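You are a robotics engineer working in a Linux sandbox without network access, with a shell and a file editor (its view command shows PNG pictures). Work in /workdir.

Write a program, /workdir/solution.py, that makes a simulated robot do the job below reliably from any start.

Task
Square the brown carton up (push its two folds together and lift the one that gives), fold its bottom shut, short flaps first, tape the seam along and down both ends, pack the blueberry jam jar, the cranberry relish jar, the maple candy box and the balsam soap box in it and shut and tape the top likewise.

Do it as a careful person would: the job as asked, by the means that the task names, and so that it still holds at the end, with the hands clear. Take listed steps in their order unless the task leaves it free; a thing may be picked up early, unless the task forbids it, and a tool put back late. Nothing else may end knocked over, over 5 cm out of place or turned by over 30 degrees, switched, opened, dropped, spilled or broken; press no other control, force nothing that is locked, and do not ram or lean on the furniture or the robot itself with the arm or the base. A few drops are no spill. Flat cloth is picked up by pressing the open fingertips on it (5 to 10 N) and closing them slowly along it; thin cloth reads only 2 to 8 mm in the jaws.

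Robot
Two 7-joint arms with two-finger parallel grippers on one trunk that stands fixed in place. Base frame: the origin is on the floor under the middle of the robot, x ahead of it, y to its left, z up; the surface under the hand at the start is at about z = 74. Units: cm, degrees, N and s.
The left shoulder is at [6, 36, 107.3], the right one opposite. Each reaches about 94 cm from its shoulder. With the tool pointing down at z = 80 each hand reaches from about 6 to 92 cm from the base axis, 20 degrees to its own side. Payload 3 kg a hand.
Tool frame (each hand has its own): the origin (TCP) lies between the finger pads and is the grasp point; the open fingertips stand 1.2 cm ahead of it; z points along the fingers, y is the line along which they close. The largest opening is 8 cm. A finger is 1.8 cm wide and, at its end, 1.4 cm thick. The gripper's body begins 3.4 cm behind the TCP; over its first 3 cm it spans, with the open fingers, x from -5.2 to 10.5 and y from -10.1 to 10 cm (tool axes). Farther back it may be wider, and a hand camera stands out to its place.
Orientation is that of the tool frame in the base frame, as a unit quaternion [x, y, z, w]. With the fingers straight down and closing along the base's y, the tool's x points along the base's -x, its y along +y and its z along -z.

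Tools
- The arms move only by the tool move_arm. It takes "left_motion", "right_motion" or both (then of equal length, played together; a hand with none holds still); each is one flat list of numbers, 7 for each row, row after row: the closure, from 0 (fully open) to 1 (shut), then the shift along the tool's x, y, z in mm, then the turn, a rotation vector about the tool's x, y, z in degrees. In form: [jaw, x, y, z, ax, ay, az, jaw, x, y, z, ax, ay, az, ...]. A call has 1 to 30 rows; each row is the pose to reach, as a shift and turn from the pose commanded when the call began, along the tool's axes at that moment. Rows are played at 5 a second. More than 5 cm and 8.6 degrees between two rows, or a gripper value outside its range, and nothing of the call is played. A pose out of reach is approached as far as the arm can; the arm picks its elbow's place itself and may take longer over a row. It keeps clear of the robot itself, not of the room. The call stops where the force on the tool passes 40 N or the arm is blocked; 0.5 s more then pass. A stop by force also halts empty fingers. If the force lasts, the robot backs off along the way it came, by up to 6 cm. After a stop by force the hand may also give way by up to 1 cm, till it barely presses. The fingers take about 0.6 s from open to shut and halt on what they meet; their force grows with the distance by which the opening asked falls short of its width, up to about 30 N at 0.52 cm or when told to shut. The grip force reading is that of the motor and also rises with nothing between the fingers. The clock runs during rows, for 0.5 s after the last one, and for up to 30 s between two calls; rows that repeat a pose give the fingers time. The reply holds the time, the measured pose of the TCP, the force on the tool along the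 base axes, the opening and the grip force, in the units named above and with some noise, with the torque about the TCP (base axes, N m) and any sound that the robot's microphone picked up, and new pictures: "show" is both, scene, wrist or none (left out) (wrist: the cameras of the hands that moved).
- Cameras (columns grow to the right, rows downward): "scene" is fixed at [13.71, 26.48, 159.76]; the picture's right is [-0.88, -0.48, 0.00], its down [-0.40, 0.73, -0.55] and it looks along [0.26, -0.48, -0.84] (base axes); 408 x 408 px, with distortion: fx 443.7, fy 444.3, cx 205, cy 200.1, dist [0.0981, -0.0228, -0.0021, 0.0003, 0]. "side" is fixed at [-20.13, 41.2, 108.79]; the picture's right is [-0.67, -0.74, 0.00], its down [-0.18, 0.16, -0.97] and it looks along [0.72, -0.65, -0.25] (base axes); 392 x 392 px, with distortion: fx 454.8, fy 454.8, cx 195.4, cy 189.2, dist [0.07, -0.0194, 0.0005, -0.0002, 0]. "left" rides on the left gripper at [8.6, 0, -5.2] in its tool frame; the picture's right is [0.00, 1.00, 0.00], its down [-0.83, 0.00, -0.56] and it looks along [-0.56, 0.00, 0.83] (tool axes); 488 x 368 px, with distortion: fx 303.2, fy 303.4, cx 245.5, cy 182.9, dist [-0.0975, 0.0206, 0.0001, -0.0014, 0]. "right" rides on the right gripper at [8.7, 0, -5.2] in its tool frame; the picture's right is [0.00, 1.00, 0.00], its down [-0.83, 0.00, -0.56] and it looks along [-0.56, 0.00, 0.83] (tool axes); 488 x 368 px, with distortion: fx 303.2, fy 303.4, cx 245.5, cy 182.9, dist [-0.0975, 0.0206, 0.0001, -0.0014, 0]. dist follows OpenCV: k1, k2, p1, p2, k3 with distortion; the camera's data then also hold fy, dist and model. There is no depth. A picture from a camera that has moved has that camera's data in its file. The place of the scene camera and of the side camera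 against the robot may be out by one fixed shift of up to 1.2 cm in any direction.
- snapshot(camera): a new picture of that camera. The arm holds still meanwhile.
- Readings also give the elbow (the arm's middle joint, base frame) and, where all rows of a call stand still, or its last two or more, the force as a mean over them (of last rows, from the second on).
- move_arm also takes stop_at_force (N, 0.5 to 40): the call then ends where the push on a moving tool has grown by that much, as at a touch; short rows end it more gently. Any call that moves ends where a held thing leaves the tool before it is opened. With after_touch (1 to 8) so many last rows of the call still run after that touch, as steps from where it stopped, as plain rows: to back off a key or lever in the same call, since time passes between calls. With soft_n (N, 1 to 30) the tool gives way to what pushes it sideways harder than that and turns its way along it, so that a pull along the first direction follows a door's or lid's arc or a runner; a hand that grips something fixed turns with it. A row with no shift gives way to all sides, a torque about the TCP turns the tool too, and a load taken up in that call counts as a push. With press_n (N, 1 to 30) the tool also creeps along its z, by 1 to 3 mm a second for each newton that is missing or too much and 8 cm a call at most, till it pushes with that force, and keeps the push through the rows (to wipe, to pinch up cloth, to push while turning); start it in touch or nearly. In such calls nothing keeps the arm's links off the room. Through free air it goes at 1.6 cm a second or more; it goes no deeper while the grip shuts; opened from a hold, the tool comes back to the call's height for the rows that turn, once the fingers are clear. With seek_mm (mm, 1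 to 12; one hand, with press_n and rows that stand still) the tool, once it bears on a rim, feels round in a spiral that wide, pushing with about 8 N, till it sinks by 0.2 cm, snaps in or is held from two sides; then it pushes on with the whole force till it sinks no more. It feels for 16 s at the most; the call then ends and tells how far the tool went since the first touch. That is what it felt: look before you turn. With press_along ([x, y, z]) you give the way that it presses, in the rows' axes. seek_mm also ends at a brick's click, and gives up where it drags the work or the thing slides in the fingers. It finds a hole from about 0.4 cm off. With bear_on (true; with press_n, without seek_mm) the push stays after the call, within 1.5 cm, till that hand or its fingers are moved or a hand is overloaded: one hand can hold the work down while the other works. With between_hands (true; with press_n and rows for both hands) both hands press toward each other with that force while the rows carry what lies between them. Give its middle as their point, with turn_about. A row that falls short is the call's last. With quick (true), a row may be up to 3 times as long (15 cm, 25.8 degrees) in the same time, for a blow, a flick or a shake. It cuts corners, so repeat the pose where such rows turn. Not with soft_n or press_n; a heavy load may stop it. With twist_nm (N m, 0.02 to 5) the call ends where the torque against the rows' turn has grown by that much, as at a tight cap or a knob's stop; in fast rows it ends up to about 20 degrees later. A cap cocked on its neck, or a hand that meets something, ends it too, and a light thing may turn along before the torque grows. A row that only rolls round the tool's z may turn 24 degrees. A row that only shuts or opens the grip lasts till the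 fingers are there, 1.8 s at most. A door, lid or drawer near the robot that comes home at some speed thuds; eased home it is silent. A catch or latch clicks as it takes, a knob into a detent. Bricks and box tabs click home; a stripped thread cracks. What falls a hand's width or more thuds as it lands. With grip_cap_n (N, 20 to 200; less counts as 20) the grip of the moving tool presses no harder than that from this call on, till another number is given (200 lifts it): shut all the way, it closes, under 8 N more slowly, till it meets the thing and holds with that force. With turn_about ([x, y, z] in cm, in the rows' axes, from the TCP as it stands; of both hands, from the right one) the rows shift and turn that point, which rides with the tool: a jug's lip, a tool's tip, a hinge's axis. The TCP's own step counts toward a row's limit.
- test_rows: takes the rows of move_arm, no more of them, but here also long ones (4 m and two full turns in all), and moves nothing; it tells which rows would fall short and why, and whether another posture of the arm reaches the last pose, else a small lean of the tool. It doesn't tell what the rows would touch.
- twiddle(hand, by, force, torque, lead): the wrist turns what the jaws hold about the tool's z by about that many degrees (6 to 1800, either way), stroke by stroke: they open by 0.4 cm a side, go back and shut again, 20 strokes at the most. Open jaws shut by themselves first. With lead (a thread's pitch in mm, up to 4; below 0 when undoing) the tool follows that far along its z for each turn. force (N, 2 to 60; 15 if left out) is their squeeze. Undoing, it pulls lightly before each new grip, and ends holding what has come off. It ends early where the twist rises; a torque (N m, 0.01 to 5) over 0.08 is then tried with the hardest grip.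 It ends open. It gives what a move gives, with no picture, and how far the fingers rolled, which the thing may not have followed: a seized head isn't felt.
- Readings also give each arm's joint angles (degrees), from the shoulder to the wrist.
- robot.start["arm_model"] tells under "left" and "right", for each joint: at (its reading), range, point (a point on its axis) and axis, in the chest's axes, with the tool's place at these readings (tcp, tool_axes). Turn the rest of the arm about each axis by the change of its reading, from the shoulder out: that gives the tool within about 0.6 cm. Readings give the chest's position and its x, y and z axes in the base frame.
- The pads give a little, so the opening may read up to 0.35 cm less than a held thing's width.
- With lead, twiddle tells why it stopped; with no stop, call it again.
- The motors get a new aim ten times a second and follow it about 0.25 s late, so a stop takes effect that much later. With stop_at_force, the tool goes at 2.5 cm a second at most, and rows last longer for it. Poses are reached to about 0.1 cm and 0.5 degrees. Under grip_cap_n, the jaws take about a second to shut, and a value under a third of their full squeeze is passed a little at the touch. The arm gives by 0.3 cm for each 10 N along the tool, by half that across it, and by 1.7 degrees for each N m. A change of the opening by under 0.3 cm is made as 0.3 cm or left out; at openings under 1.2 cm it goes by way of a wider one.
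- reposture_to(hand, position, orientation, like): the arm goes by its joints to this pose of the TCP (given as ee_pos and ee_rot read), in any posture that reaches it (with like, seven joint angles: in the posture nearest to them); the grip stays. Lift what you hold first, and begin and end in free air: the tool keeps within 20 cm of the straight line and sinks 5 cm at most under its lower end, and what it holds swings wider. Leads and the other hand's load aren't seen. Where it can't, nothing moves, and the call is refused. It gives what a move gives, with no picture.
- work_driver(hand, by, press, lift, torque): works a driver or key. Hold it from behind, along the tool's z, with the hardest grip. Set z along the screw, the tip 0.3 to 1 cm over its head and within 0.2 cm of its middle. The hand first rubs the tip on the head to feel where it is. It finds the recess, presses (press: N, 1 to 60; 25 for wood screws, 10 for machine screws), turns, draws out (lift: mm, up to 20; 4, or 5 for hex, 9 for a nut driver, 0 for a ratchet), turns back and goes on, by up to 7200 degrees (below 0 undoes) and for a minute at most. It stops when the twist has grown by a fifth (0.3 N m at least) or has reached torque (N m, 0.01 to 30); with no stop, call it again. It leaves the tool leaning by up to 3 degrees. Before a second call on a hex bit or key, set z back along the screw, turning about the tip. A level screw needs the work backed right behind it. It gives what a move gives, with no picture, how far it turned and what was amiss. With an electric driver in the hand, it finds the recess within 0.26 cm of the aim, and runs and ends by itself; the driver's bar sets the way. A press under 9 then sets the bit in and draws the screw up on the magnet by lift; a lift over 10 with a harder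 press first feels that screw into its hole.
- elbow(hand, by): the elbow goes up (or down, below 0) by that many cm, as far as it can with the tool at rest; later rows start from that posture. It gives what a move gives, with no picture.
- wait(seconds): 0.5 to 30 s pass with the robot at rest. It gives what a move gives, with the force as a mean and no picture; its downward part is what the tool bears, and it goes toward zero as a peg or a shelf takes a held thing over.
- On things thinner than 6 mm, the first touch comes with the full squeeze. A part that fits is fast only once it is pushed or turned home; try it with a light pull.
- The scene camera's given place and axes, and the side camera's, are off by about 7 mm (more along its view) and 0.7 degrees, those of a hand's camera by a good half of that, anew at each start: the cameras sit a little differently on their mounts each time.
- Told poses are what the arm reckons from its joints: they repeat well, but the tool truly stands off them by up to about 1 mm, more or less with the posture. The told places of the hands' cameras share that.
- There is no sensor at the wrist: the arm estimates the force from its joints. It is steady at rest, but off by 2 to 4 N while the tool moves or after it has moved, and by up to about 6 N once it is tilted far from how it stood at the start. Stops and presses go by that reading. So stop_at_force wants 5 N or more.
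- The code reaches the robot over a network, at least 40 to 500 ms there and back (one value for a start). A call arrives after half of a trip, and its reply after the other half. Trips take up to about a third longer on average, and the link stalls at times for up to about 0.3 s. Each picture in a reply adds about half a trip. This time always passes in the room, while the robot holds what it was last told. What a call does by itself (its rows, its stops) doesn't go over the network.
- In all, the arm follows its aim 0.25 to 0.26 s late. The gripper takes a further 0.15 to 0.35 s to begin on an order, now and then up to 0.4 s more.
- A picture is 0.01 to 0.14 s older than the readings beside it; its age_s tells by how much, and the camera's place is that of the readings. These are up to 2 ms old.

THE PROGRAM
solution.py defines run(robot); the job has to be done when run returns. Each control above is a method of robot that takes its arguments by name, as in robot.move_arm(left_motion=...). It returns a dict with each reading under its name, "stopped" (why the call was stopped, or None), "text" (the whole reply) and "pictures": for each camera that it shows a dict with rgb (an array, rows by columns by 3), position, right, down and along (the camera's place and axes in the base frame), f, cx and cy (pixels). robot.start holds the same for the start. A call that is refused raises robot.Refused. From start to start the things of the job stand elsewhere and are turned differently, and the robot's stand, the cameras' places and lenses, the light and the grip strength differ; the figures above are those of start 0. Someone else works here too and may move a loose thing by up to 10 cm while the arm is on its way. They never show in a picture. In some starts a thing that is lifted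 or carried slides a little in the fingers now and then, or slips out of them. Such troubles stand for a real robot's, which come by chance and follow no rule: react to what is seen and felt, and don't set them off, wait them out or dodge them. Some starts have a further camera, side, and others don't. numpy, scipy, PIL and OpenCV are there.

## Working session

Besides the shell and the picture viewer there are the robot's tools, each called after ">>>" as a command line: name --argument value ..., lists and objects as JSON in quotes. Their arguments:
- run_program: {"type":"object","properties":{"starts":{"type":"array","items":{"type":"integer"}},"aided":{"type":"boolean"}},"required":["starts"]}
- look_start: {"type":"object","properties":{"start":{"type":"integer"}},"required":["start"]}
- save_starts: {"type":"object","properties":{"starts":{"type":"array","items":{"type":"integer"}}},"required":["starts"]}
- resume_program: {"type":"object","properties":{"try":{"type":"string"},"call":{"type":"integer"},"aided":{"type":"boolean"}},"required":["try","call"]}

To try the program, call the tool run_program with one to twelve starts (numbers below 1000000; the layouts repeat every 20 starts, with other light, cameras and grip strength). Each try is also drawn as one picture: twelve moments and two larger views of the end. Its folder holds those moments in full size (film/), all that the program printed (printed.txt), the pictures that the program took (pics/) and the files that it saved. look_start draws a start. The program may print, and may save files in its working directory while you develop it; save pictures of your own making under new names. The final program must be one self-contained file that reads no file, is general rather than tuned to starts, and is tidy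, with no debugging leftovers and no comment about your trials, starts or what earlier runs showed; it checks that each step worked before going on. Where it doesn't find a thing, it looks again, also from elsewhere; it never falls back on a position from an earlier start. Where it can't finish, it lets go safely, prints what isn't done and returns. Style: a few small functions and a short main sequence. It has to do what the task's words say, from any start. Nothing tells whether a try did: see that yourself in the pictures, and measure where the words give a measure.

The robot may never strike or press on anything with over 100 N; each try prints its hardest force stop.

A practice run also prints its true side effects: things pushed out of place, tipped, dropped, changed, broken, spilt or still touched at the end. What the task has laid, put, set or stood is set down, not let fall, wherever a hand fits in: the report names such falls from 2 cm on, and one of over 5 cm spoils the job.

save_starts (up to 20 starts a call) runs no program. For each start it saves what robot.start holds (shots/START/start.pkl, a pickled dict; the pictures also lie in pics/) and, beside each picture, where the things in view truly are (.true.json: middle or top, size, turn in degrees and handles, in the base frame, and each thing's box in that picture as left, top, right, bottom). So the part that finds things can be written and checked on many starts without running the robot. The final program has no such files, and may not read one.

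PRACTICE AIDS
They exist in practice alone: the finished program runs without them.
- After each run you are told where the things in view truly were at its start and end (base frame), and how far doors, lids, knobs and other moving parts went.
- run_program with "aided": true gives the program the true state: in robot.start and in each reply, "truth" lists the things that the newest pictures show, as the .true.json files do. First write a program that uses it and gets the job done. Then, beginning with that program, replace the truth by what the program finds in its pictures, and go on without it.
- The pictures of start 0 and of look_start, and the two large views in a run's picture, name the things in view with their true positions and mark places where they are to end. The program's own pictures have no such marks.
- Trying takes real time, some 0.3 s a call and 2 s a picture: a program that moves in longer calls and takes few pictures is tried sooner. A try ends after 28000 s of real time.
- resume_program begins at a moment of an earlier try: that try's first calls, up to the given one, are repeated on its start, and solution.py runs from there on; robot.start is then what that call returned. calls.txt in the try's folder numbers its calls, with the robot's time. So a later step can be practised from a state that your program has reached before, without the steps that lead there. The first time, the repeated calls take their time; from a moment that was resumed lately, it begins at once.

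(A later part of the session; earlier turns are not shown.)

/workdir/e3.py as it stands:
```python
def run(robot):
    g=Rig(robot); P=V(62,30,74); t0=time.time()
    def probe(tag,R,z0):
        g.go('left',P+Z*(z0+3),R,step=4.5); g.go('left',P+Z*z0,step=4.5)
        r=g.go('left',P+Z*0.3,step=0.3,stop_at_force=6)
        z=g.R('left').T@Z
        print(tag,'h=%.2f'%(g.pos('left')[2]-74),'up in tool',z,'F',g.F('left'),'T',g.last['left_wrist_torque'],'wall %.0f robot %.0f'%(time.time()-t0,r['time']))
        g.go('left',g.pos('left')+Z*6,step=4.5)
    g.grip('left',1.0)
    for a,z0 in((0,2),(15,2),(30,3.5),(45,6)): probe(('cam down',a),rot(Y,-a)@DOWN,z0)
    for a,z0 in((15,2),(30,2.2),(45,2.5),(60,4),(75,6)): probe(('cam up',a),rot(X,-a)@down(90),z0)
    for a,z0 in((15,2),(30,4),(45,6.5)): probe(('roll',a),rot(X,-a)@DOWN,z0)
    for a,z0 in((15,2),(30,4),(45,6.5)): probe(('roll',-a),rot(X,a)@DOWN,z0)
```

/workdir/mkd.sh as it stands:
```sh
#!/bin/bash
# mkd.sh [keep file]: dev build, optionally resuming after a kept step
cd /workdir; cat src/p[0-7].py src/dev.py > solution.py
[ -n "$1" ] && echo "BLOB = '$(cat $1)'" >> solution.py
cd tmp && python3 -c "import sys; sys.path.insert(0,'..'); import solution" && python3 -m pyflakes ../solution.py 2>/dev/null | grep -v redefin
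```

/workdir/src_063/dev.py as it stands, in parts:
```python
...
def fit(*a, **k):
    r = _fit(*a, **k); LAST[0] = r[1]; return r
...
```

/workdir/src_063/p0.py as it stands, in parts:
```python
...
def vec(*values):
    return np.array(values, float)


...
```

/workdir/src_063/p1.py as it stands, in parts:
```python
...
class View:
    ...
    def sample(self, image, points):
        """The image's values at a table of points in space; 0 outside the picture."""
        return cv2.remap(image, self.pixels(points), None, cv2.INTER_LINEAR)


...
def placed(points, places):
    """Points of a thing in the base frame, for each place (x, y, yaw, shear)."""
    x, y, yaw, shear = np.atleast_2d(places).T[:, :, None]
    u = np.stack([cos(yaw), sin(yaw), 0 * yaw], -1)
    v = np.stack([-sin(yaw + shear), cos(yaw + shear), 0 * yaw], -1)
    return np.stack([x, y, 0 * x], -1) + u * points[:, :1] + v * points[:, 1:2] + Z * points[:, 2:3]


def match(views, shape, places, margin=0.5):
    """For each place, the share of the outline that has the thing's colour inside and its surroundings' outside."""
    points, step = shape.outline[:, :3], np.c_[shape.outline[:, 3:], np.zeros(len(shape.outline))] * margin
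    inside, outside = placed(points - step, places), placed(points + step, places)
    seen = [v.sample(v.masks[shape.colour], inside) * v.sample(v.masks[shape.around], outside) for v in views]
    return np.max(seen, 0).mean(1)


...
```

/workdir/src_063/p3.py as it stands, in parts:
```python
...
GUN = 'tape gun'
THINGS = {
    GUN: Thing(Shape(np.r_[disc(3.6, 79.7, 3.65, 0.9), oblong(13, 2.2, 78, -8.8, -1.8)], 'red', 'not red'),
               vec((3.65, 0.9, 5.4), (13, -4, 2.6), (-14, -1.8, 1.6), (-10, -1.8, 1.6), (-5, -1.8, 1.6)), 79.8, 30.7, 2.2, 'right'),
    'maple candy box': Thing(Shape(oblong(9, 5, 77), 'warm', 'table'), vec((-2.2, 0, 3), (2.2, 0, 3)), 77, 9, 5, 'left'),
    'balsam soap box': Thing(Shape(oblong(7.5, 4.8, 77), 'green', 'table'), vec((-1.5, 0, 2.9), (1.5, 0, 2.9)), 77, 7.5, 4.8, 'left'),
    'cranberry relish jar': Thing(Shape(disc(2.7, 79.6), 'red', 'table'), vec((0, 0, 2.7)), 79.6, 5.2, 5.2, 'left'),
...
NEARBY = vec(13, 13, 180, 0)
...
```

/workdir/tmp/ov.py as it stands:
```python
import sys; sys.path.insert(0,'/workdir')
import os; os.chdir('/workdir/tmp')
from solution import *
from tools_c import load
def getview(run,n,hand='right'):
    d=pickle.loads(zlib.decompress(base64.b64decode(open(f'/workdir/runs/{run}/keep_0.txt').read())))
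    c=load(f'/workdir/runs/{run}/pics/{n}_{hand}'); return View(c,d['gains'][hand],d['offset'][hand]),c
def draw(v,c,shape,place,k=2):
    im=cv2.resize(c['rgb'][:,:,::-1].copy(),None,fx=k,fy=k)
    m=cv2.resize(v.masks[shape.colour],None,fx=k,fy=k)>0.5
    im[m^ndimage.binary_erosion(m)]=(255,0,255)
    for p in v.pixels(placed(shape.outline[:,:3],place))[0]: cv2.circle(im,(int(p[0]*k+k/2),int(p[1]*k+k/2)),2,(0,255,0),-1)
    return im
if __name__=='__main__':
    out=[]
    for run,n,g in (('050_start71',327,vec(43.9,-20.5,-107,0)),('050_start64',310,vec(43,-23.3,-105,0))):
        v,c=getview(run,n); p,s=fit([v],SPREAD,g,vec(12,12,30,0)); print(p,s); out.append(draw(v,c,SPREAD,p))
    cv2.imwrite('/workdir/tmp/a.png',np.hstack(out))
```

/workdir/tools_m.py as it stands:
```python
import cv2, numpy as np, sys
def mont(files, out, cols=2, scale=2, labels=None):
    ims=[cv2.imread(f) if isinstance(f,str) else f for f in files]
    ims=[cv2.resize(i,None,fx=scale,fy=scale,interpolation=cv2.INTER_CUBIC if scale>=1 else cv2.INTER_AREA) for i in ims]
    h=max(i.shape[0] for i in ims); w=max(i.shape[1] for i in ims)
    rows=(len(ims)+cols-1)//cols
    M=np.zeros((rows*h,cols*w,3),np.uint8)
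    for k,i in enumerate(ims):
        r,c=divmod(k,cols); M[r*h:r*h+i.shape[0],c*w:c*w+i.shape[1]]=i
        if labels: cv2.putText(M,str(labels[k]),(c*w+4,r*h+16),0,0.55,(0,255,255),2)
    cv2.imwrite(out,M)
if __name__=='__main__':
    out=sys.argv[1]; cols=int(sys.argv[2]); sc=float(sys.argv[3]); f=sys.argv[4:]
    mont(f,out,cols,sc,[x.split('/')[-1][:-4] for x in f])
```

View /workdir/tmp/a.png

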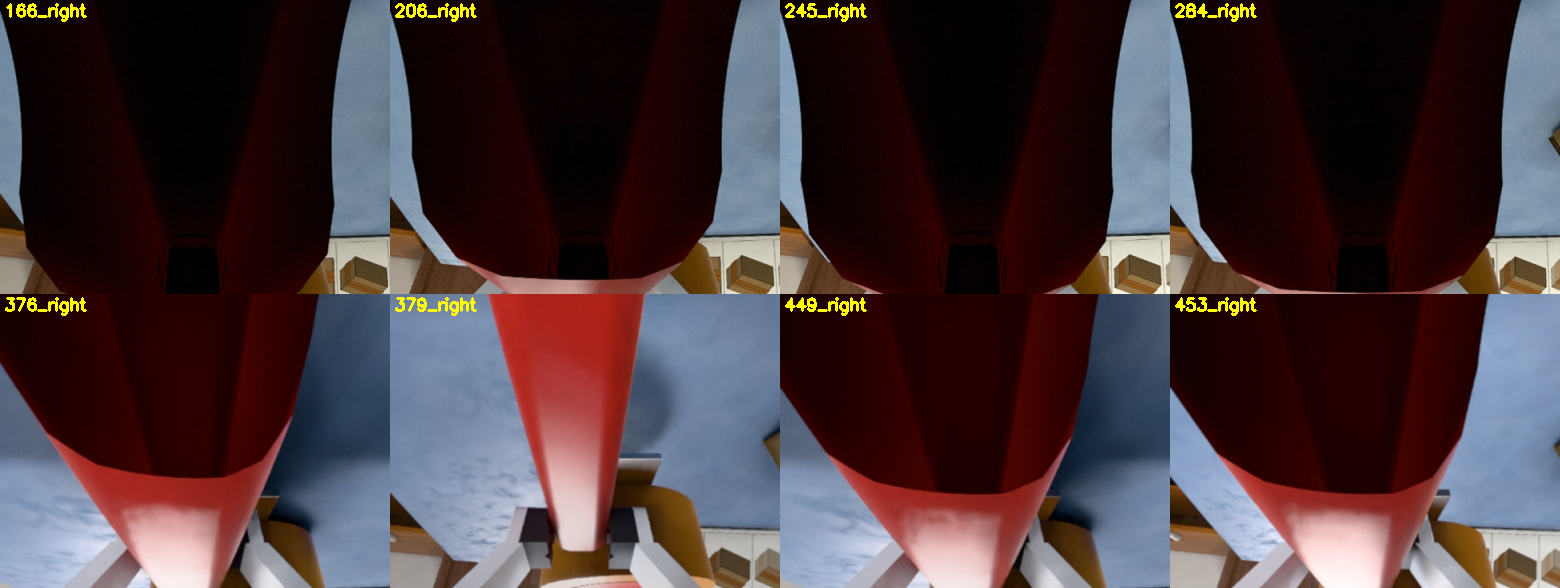

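```bash
cd /workdir; sed -n '/#350 took/,$p' runs/063_start116/log.txt | cut -c1-220; echo; sed -n '/#298 took/,$p' runs/063_start117/log.txt | cut -c1-220; ls runs/063_start116/pics | grep png | tail -22 | tr '\n' ' '; echo; ls runs/063_start117/pics | grep png | tail -40 | tr '\n' ' '; sed -n '350,400p' runs/063_start116/calls.txt | cut -c1-100
```

```text
#350 took tape gun [ 50.06 -59.23   9.41] ([50.2, -59.3, 78.9], 9.0, 2) o 2.21
    ~351 t=880.0 tape gun rel [-4.52  1.79  0.97] z 87 tilt 2 o 2.21 g 22.5 F [ 1.1  0.6 -3.1] T [ 0.12  0.58 -0.03]
    seat 0.5484121
#377 locate [  41.68  -24.2  -112.54    0.  ] 0.82 babo=90 bato=27 bawa=88 frbo=90 frto=27 lebo=90 leto=97 ribo=90 rito=88 tilt 90 ([41.7, -24.5, 74.8], -112.0)
      lim 381 left j7=116 fold_long
#384 hold [ 0.1  0.  18.5]
#384 long True [ 0.1  0.  18.5]
#386 locate [  41.53  -24.3  -112.52    0.  ] 0.58 babo=90 bato=90 bawa=88 frbo=90 frto=90 lebo=90 leto=97 ribo=90 rito=92 tilt 90 ([41.7, -24.5, 74.8], -112.0)
STOP the tape gun is not in sight ['run:1379', 'seal_top:1240', 'seal:1111', 'again:678', 'lay_tape:1057', 'g:1342', 'take:527', 'inspect:435', 'search:424']
#397 END t=995 | l [ 38.8 -29.4  86.9] F[ 0.  1. 18.] o8.0 [36, 44, 30, 99, -122, 24, 115] | r [ 60.4 -66.2 108.8] F[-1.  1.  3.] o8.0 [-58, 30, 27, 78, 14, 96, 53]

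#298 took tape gun [ 53.76 -53.2   13.37] ([53.7, -53.2, 78.9], 13.0, 0) o 2.21
    seat 0.5532866
  !301 move_arm in ['roll', 'carry'] heard: thud / stopped in row 15 (right hand): the held thing left the tool
    ~301 t=660.2 tape gun rel [-24.93  -9.4    5.6 ] z 114 tilt 0 o 0.0 g 24.6 F [-0.6 -2.3  0.6] T [ 0.   -0.08 -0.01]
  !302 wait in ['wait', 'wait'] heard: thud, thud
STOP the tape gun cannot be taken up again ['run:1379', 'seal_bottom:1120', 'seal:1111', 'again:683', 'right_gun:671']
#382 END t=793 | l [ 46.  22. 110.] F[-2.  2.  1.] o8.0 [22, -23, -2, 138, -1, 65, 20] | r [ 46. -56. 110.] F[-1. -1.  1.] o5.6 [-2, -20, -22, 134, -8, 65, -20]
342_left.png 353_scene.png 357_right.png 363_scene.png 367_scene.png 373_right.png 376_scene.png 386_right.png 389_right.png 391_right.png 393_right.png 396_right.png 401_right.png 411_right.png 413_right.png 427_right.png 437_right.png 440_right.png 442_right.png 444_right.png 446_right.png 448_right.png 
301_right.png 303_right.png 309_right.png 319_right.png 321_right.png 327_right.png 336_right.png 339_right.png 342_right.png 347_right.png 356_right.png 358_right.png 361_right.png 363_right.png 365_right.png 367_right.png 372_right.png 374_right.png 376_right.png 378_right.png 380_right.png 382_right.png 388_right.png 390_right.png 392_right.png 394_right.png 396_right.png 398_right.png 403_right.png 405_right.png 407_right.png 410_right.png 412_right.png 414_right.png 419_right.png 421_right.png 423_right.png 425_right.png 427_right.png 429_right.png 350 877.6 s move_arm
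351 880.0 s move_arm
352 880.4 s snapshot
353 881.6 s move_arm
354 883.1 s move_arm
355 885.5 s move_arm
356 888.8 s move_arm
357 891.5 s move_arm
358 893.3 s move_arm
359 896.2 s reposture_to
360 899.2 s reposture_to
361 902.1 s move_arm
362 902.4 s snapshot
363 904.2 s move_arm
364 904.5 s snapshot
365 908.5 s reposture_to
366 921.4 s move_arm
367 924.0 s move_arm
368 929.3 s move_arm
369 933.8 s reposture_to
370 938.2 s move_arm
371 945.1 s move_arm
372 946.6 s move_arm
373 949.5 s move_arm
374 951.8 s move_arm
375 954.1 s reposture_to
376 956.4 s move_arm
377 956.7 s snapshot
378 961.2 s move_arm
379 964.5 s move_arm
380 967.0 s move_arm
381 970.7 s move_arm
382 973.9 s move_arm
383 974.9 s move_arm
384 976.0 s move_arm
385 977.6 s move_arm
386 977.9 s snapshot
387 981.5 s reposture_to
388 983.0 s move_arm
389 983.4 s snapshot
390 985.7 s move_arm
391 986.0 s snapshot
392 988.5 s move_arm
393 988.8 s snapshot
394 991.4 s move_arm
395 991.8 s snapshot
396 994.6 s move_arm
397 995.0 s snapshot
398 997.9 s move_arm
399 999.4 s move_arm
400 1002.3 s reposture_to
```

```bash
cd /workdir; python3 tools_m.py tmp/a.png 4 0.8 runs/063_start116/pics/{393,396,411,413,440}_right.png runs/063_start117/pics/{356,358,361,363,365,367,372}_right.png; ls runs/063_start117 runs/063_start117/film
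```

```text
runs/063_start117:
calls.txt
film
film.png
keep_0.txt
keep_1.txt
keep_2.txt
keep_3.txt
log.txt
pics
printed.txt
solution.py

runs/063_start117/film:
00_0s.png
01_35s.png
02_60s.png
03_97s.png
04_144s.png
05_214s.png
06_266s.png
07_358s.png
08_493s.png
09_646s.png
10_719s.png
11_800s.png
```

View /workdir/tmp/a.png

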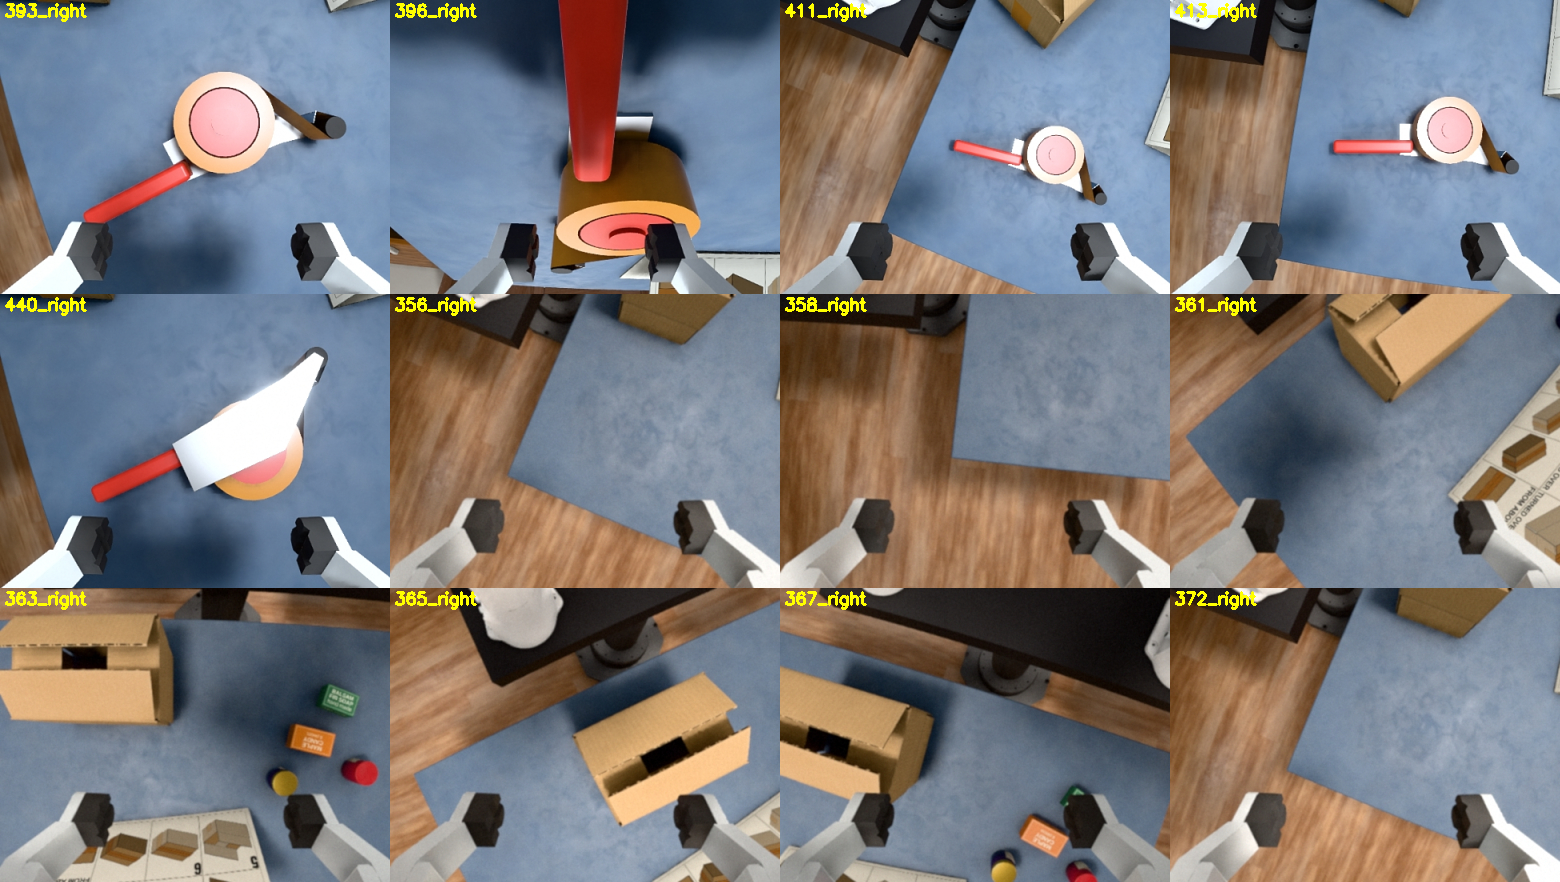

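```bash
cd /workdir; python3 tools_m.py tmp/a.png 3 0.9 runs/063_start117/film/{09_646s,10_719s,11_800s}.png; sed -n '296,304p' runs/063_start117/calls.txt; cat tmp/e2.py; cat tmp/e3.py
```

```text
296 650.0 s move_arm
297 652.5 s move_arm
298 654.0 s move_arm
299 655.6 s move_arm
300 655.9 s snapshot
301 660.2 s move_arm
302 662.0 s wait
303 664.6 s move_arm
304 665.6 s move_arm
from ov import *
import glob
out=[]
L=[('055_start102',int(f.split('/')[-1][:3])) for f in sorted(glob.glob('/workdir/runs/055_start102/pics/*right.png'))[-4:]]
L+=[('054_start105',n) for n in (349,351,353,355)]+[('054_start107',n) for n in (197,199,201,203)]
for run,n in L:
    try: v,c=getview(run,n)
    except Exception as e: print(run,n,e); continue
    p,s=fit([v],HANDLE,vec(*v.eye[:2],0,0),vec(28,28,90,0),slack=1.4,coarse=1.3)
    patch = np.array([(x, y, 78) for x in range(8, 19) for y in range(-8, 9)])
    tape = v.sample(v.sat * v.masks['warm'], placed(patch, [p, p + vec(0, 0, 180, 0)]))
    k=(tape > 0.62).sum(1); p[2]+=180*k.argmax()
    print(run,n,v.eye.round(),p,round(s,2),k,match([v],HUB,p,1.2).round(2))
    im=draw(v,c,HANDLE,p,1)
    for q in v.pixels(placed(HUB.outline[:,:3],p))[0]: cv2.circle(im,(int(q[0]),int(q[1])),2,(255,255,0),-1)
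    out.append(cv2.resize(im,None,fx=.66,fy=.66))
while len(out)%4: out.append(out[0]*0)
cv2.imwrite('/workdir/tmp/a.png',np.vstack([np.hstack(out[i:i+4]) for i in range(0,len(out),4)]))
from ov import *
import glob,json,re
out=[]
for run in ('061_start108','061_start110','061_start112','054_start100','054_start101','054_start103','054_start105','054_start109','051_start73','051_start84','051_start89'):
    calls=open(f'/workdir/runs/{run}/log.txt').read()
    d=pickle.loads(zlib.decompress(base64.b64decode(open(f'/workdir/runs/{run}/keep_7.txt').read())))
    box=Frame(d['scene']['carton'],UPRIGHT)
    L=[]
    for f in sorted(glob.glob(f'/workdir/runs/{run}/pics/*right.json')):
        j=json.load(open(f))
        if abs(j['position'][2]-121.85)<0.4 and abs(j['position'][1]+24)<6: L.append(int(f.split('/')[-1][:3]))
    r=[]
    if len(L)<5: print(run,L); continue
    for n in (L[0],L[4]):
        v,c=getview(run,n)
        for name,side in GOODS.items():
            s,t,z=(0,3.4*side,-5) if 'jar' in name else (7*side,0,-7.5)
            patch=np.array([[box.at(s+a,t+b,z) for a in np.linspace(-1.5,1.5,7)] for b in np.linspace(-1.5,1.5,7)])
            m=v.sample(v.masks[THINGS[name].shape.colour],patch); st=v.sample(v.sat,patch)
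            card=np.median(v.sample(v.sat,np.array([[box.at(s,t,0.5) for s in (-4,0,4)] for t in (-12,12)])))
            r.append(f'{m.mean():.1f}/{np.quantile(st,0.75)-card:.2f}')
        if n==L[4]: out.append(c['rgb'][80:290,120:370,::-1])
    print(run[-3:],round(card,2),*r[:4],'|',*r[4:])
while len(out)%6: out.append(out[0]*0)
cv2.imwrite('/workdir/tmp/a.png',np.vstack([np.hstack(out[i:i+6]) for i in range(0,len(out),6)]))
```

View /workdir/tmp/a.png

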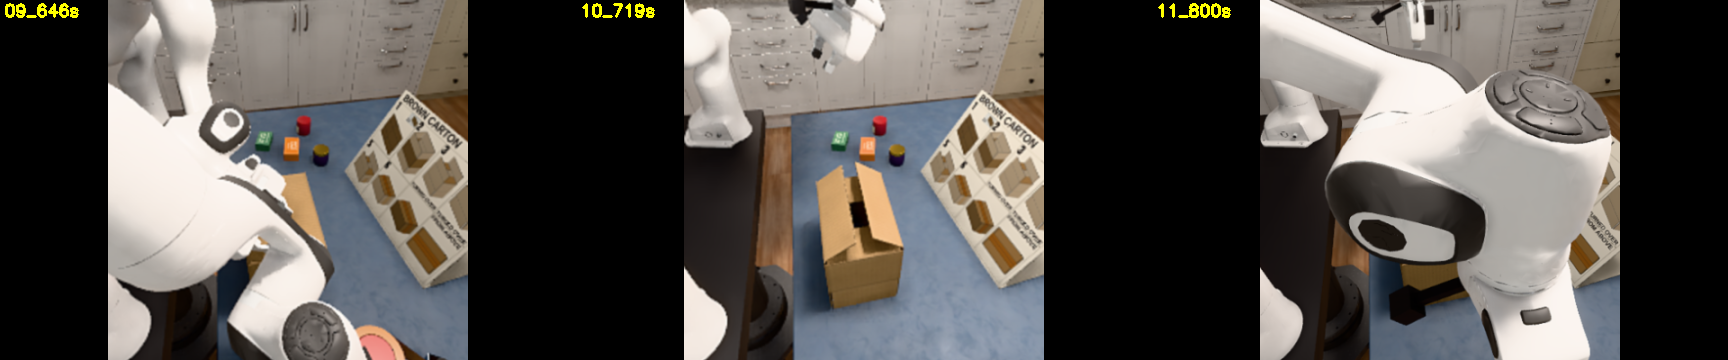

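```bash
cd /workdir; ./mkd.sh; cd tmp; cat > e4.py <<'E'
from ov import *
import glob, json
for run,n in (('063_start116',393),('063_start116',411),('063_start116',413),('063_start116',440)):
    v,c=getview(run,n)
    p,s=fit([v],THINGS[GUN].shape,vec(50,-59,0,0),NEARBY)
    pt=placed(np.array([[3.65,0.9+r,79.7] for r in (0,1.5,2.8,4.5)]),p)
    rgb=cv2.GaussianBlur((c['rgb']*pickle.loads(zlib.decompress(base64.b64decode(open(f'/workdir/runs/{run}/keep_0.txt').read())))['gains']['right']/255).astype(np.float32),(0,0),0.8)
    hsv=cv2.cvtColor(rgb,cv2.COLOR_RGB2HSV)
    print(n,p,round(s,2)); print(v.sample(hsv,pt)[0])
E
python3 e4.py
```

```text
393 [ 50.07 -59.21   9.49   0.  ] 0.8
[[357.34   0.22   1.01]
 [357.62   0.22   1.01]
 [359.12   0.26   1.01]
 [ 25.97   0.24   1.01]]
411 [ 41.84 -63.56 -21.39   0.  ] 0.18
[[214.63   0.25   0.67]
 [105.94   0.48   0.82]
 [358.61   0.23   1.01]
 [ 41.61   0.02   0.98]]
413 [ 50.36 -59.28   8.98   0.  ] 0.74
[[357.77   0.2    1.01]
 [357.66   0.2    1.01]
 [358.41   0.23   1.01]
 [ 29.71   0.15   1.01]]
440 [ 42.66 -59.68 150.47   0.  ] 0.29
[[211.79   0.37   0.53]
 [223.85   0.29   0.49]
 [  4.55   0.81   0.84]
 [212.17   0.42   0.49]]
```

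```bash
cd /workdir; cat runs/063_start114/log.txt | cut -c1-200; ls runs/063_start114/pics | grep png | tr '\n' ' '; python3 tools_m.py tmp/a.png 4 0.8 $(ls runs/063_start114/pics/*left.png | tail -12)
```

```text
#29 KEEP 0 t=30
edge 31.5 work [  42.3  -25.  -111.     0. ] {'left': array([ 0.71, -0.2 ,  0.  ]), 'right': array([0.32, 0.31, 0.  ])}
STOP the maple candy box is not to be made out ['run:1379', 'square_up:812', 'bring_sheet:749', 'clear_room:712', 'again:678', 'put_aside:603', 'g:1342', 'take:527', 'inspect:440']
#51 END t=55 | l [ 46.6  15.7 108.9] F[ 1.  0. -1.] o8.0 [28, -3, 8, 119, -23, 89, -40] | r [ 46. -56. 110.] F[ 1. -1. -2.] o8.0 [1, -21, -25, 134, -10, 65, -19]
000_left.png 000_right.png 000_scene.png 000_side.png 006_left.png 007_right.png 009_left.png 010_right.png 013_right.png 015_right.png 018_left.png 020_left.png 022_left.png 024_left.png 027_left.png 029_left.png 031_left.png 034_left.png 039_left.png 041_left.png 043_left.png 046_left.png 048_left.png 050_left.png 053_left.png 055_left.png 057_left.png 060_left.png 
```

View /workdir/tmp/a.png

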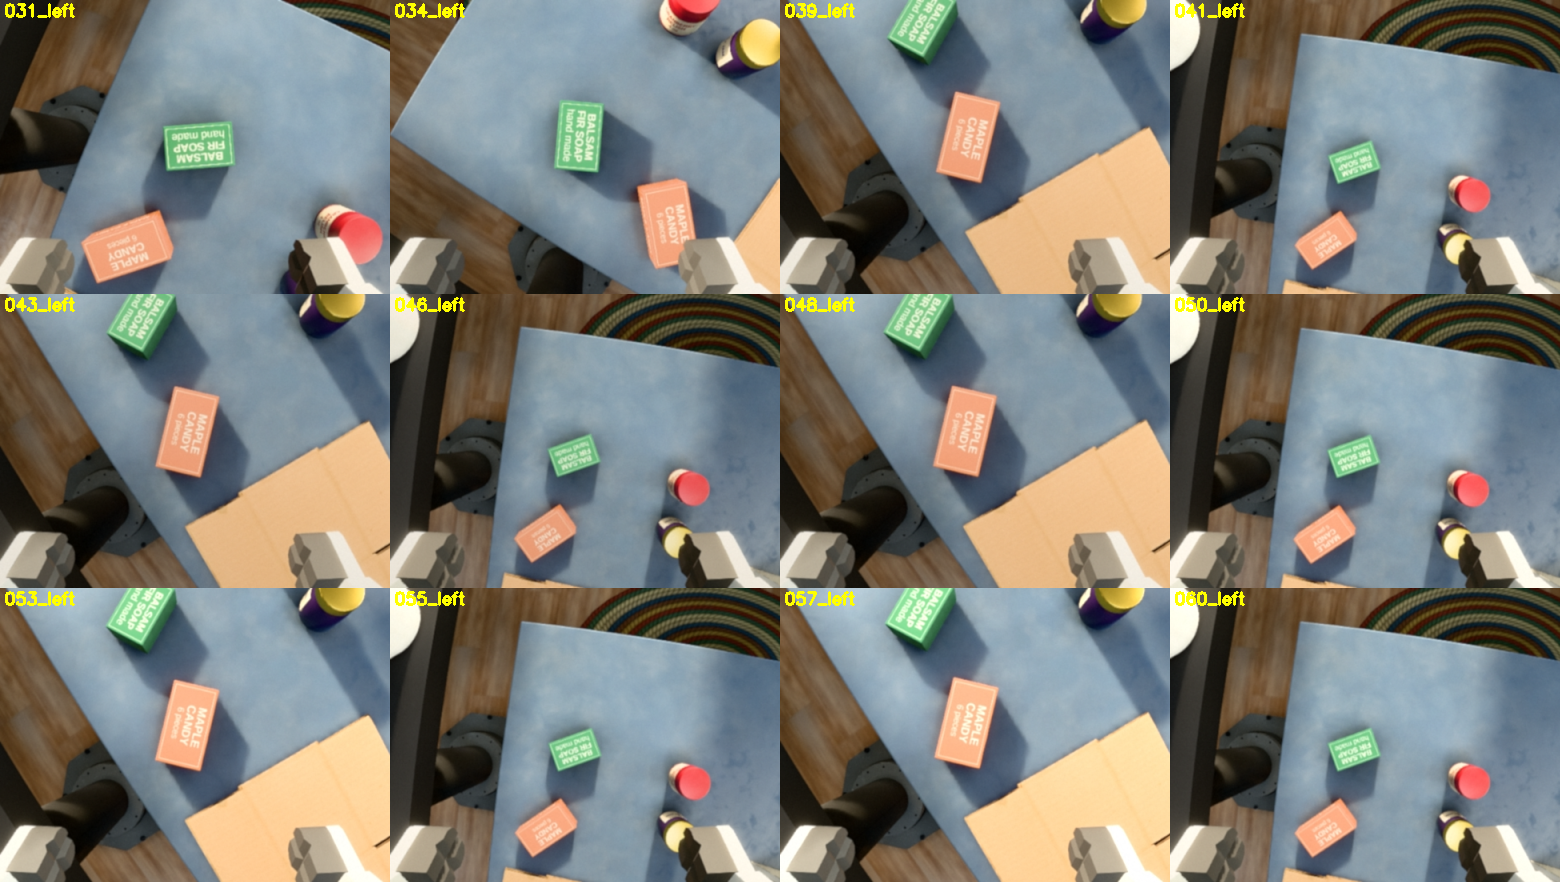

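```bash
cd /workdir/tmp; cat > e5.py <<'E'
from ov import *
out=[]
for n in (39,53):
    v,c=getview('063_start114',f'{n:03d}','left')
    sh=THINGS['maple candy box'].shape
    p,s=fit([v],sh,vec(42,3,0,0),NEARBY); print(p,s,[match([v],sh,p,m) for m in (0.5,0.8,1.2)])
    out+= [draw(v,c,sh,p,1), cv2.cvtColor((v.masks['warm']*255).astype(np.uint8),8), cv2.cvtColor((v.masks['table']*255).astype(np.uint8),8)]
    g=pickle.loads(zlib.decompress(base64.b64decode(open(f'/workdir/runs/063_start114/keep_0.txt').read())))['gains']['left'];print(g)
    hsv=cv2.cvtColor(cv2.GaussianBlur((c['rgb']*g/255).astype(np.float32),(0,0),0.8),cv2.COLOR_RGB2HSV)
    print(v.sample(hsv,placed(np.array([[0,y,77] for y in np.arange(1,4,0.3)]),p))[0])
cv2.imwrite('a.png',np.vstack([np.hstack(out[:3]),np.hstack(out[3:])]))
E
python3 e5.py
```

```text
[  41.89    2.75 -136.76    0.  ] 0.52091813 [array([0.52], dtype=float32), array([0.74], dtype=float32), array([0.99], dtype=float32)]
[0.95 1.   1.07]
[[ 19.97   0.22   0.92]
 [ 21.     0.18   0.94]
 [ 19.09   0.35   0.9 ]
 [ 18.89   0.35   0.92]
 [ 19.24   0.39   0.84]
 [342.45   0.22   0.37]
 [235.01   0.25   0.34]
 [223.94   0.31   0.35]
 [220.88   0.36   0.36]
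 [219.65   0.39   0.36]]
[  41.86    2.74 -136.77    0.  ] 0.5199946 [array([0.52], dtype=float32), array([0.74], dtype=float32), array([0.99], dtype=float32)]
[0.95 1.   1.07]
[[ 29.     0.17   0.94]
 [ 38.1    0.1    0.95]
 [ 22.18   0.32   0.94]
 [ 22.75   0.31   0.95]
 [ 20.8    0.37   0.9 ]
 [346.81   0.23   0.4 ]
 [236.25   0.25   0.37]
 [225.29   0.31   0.39]
 [220.84   0.35   0.39]
 [218.02   0.39   0.4 ]]
```

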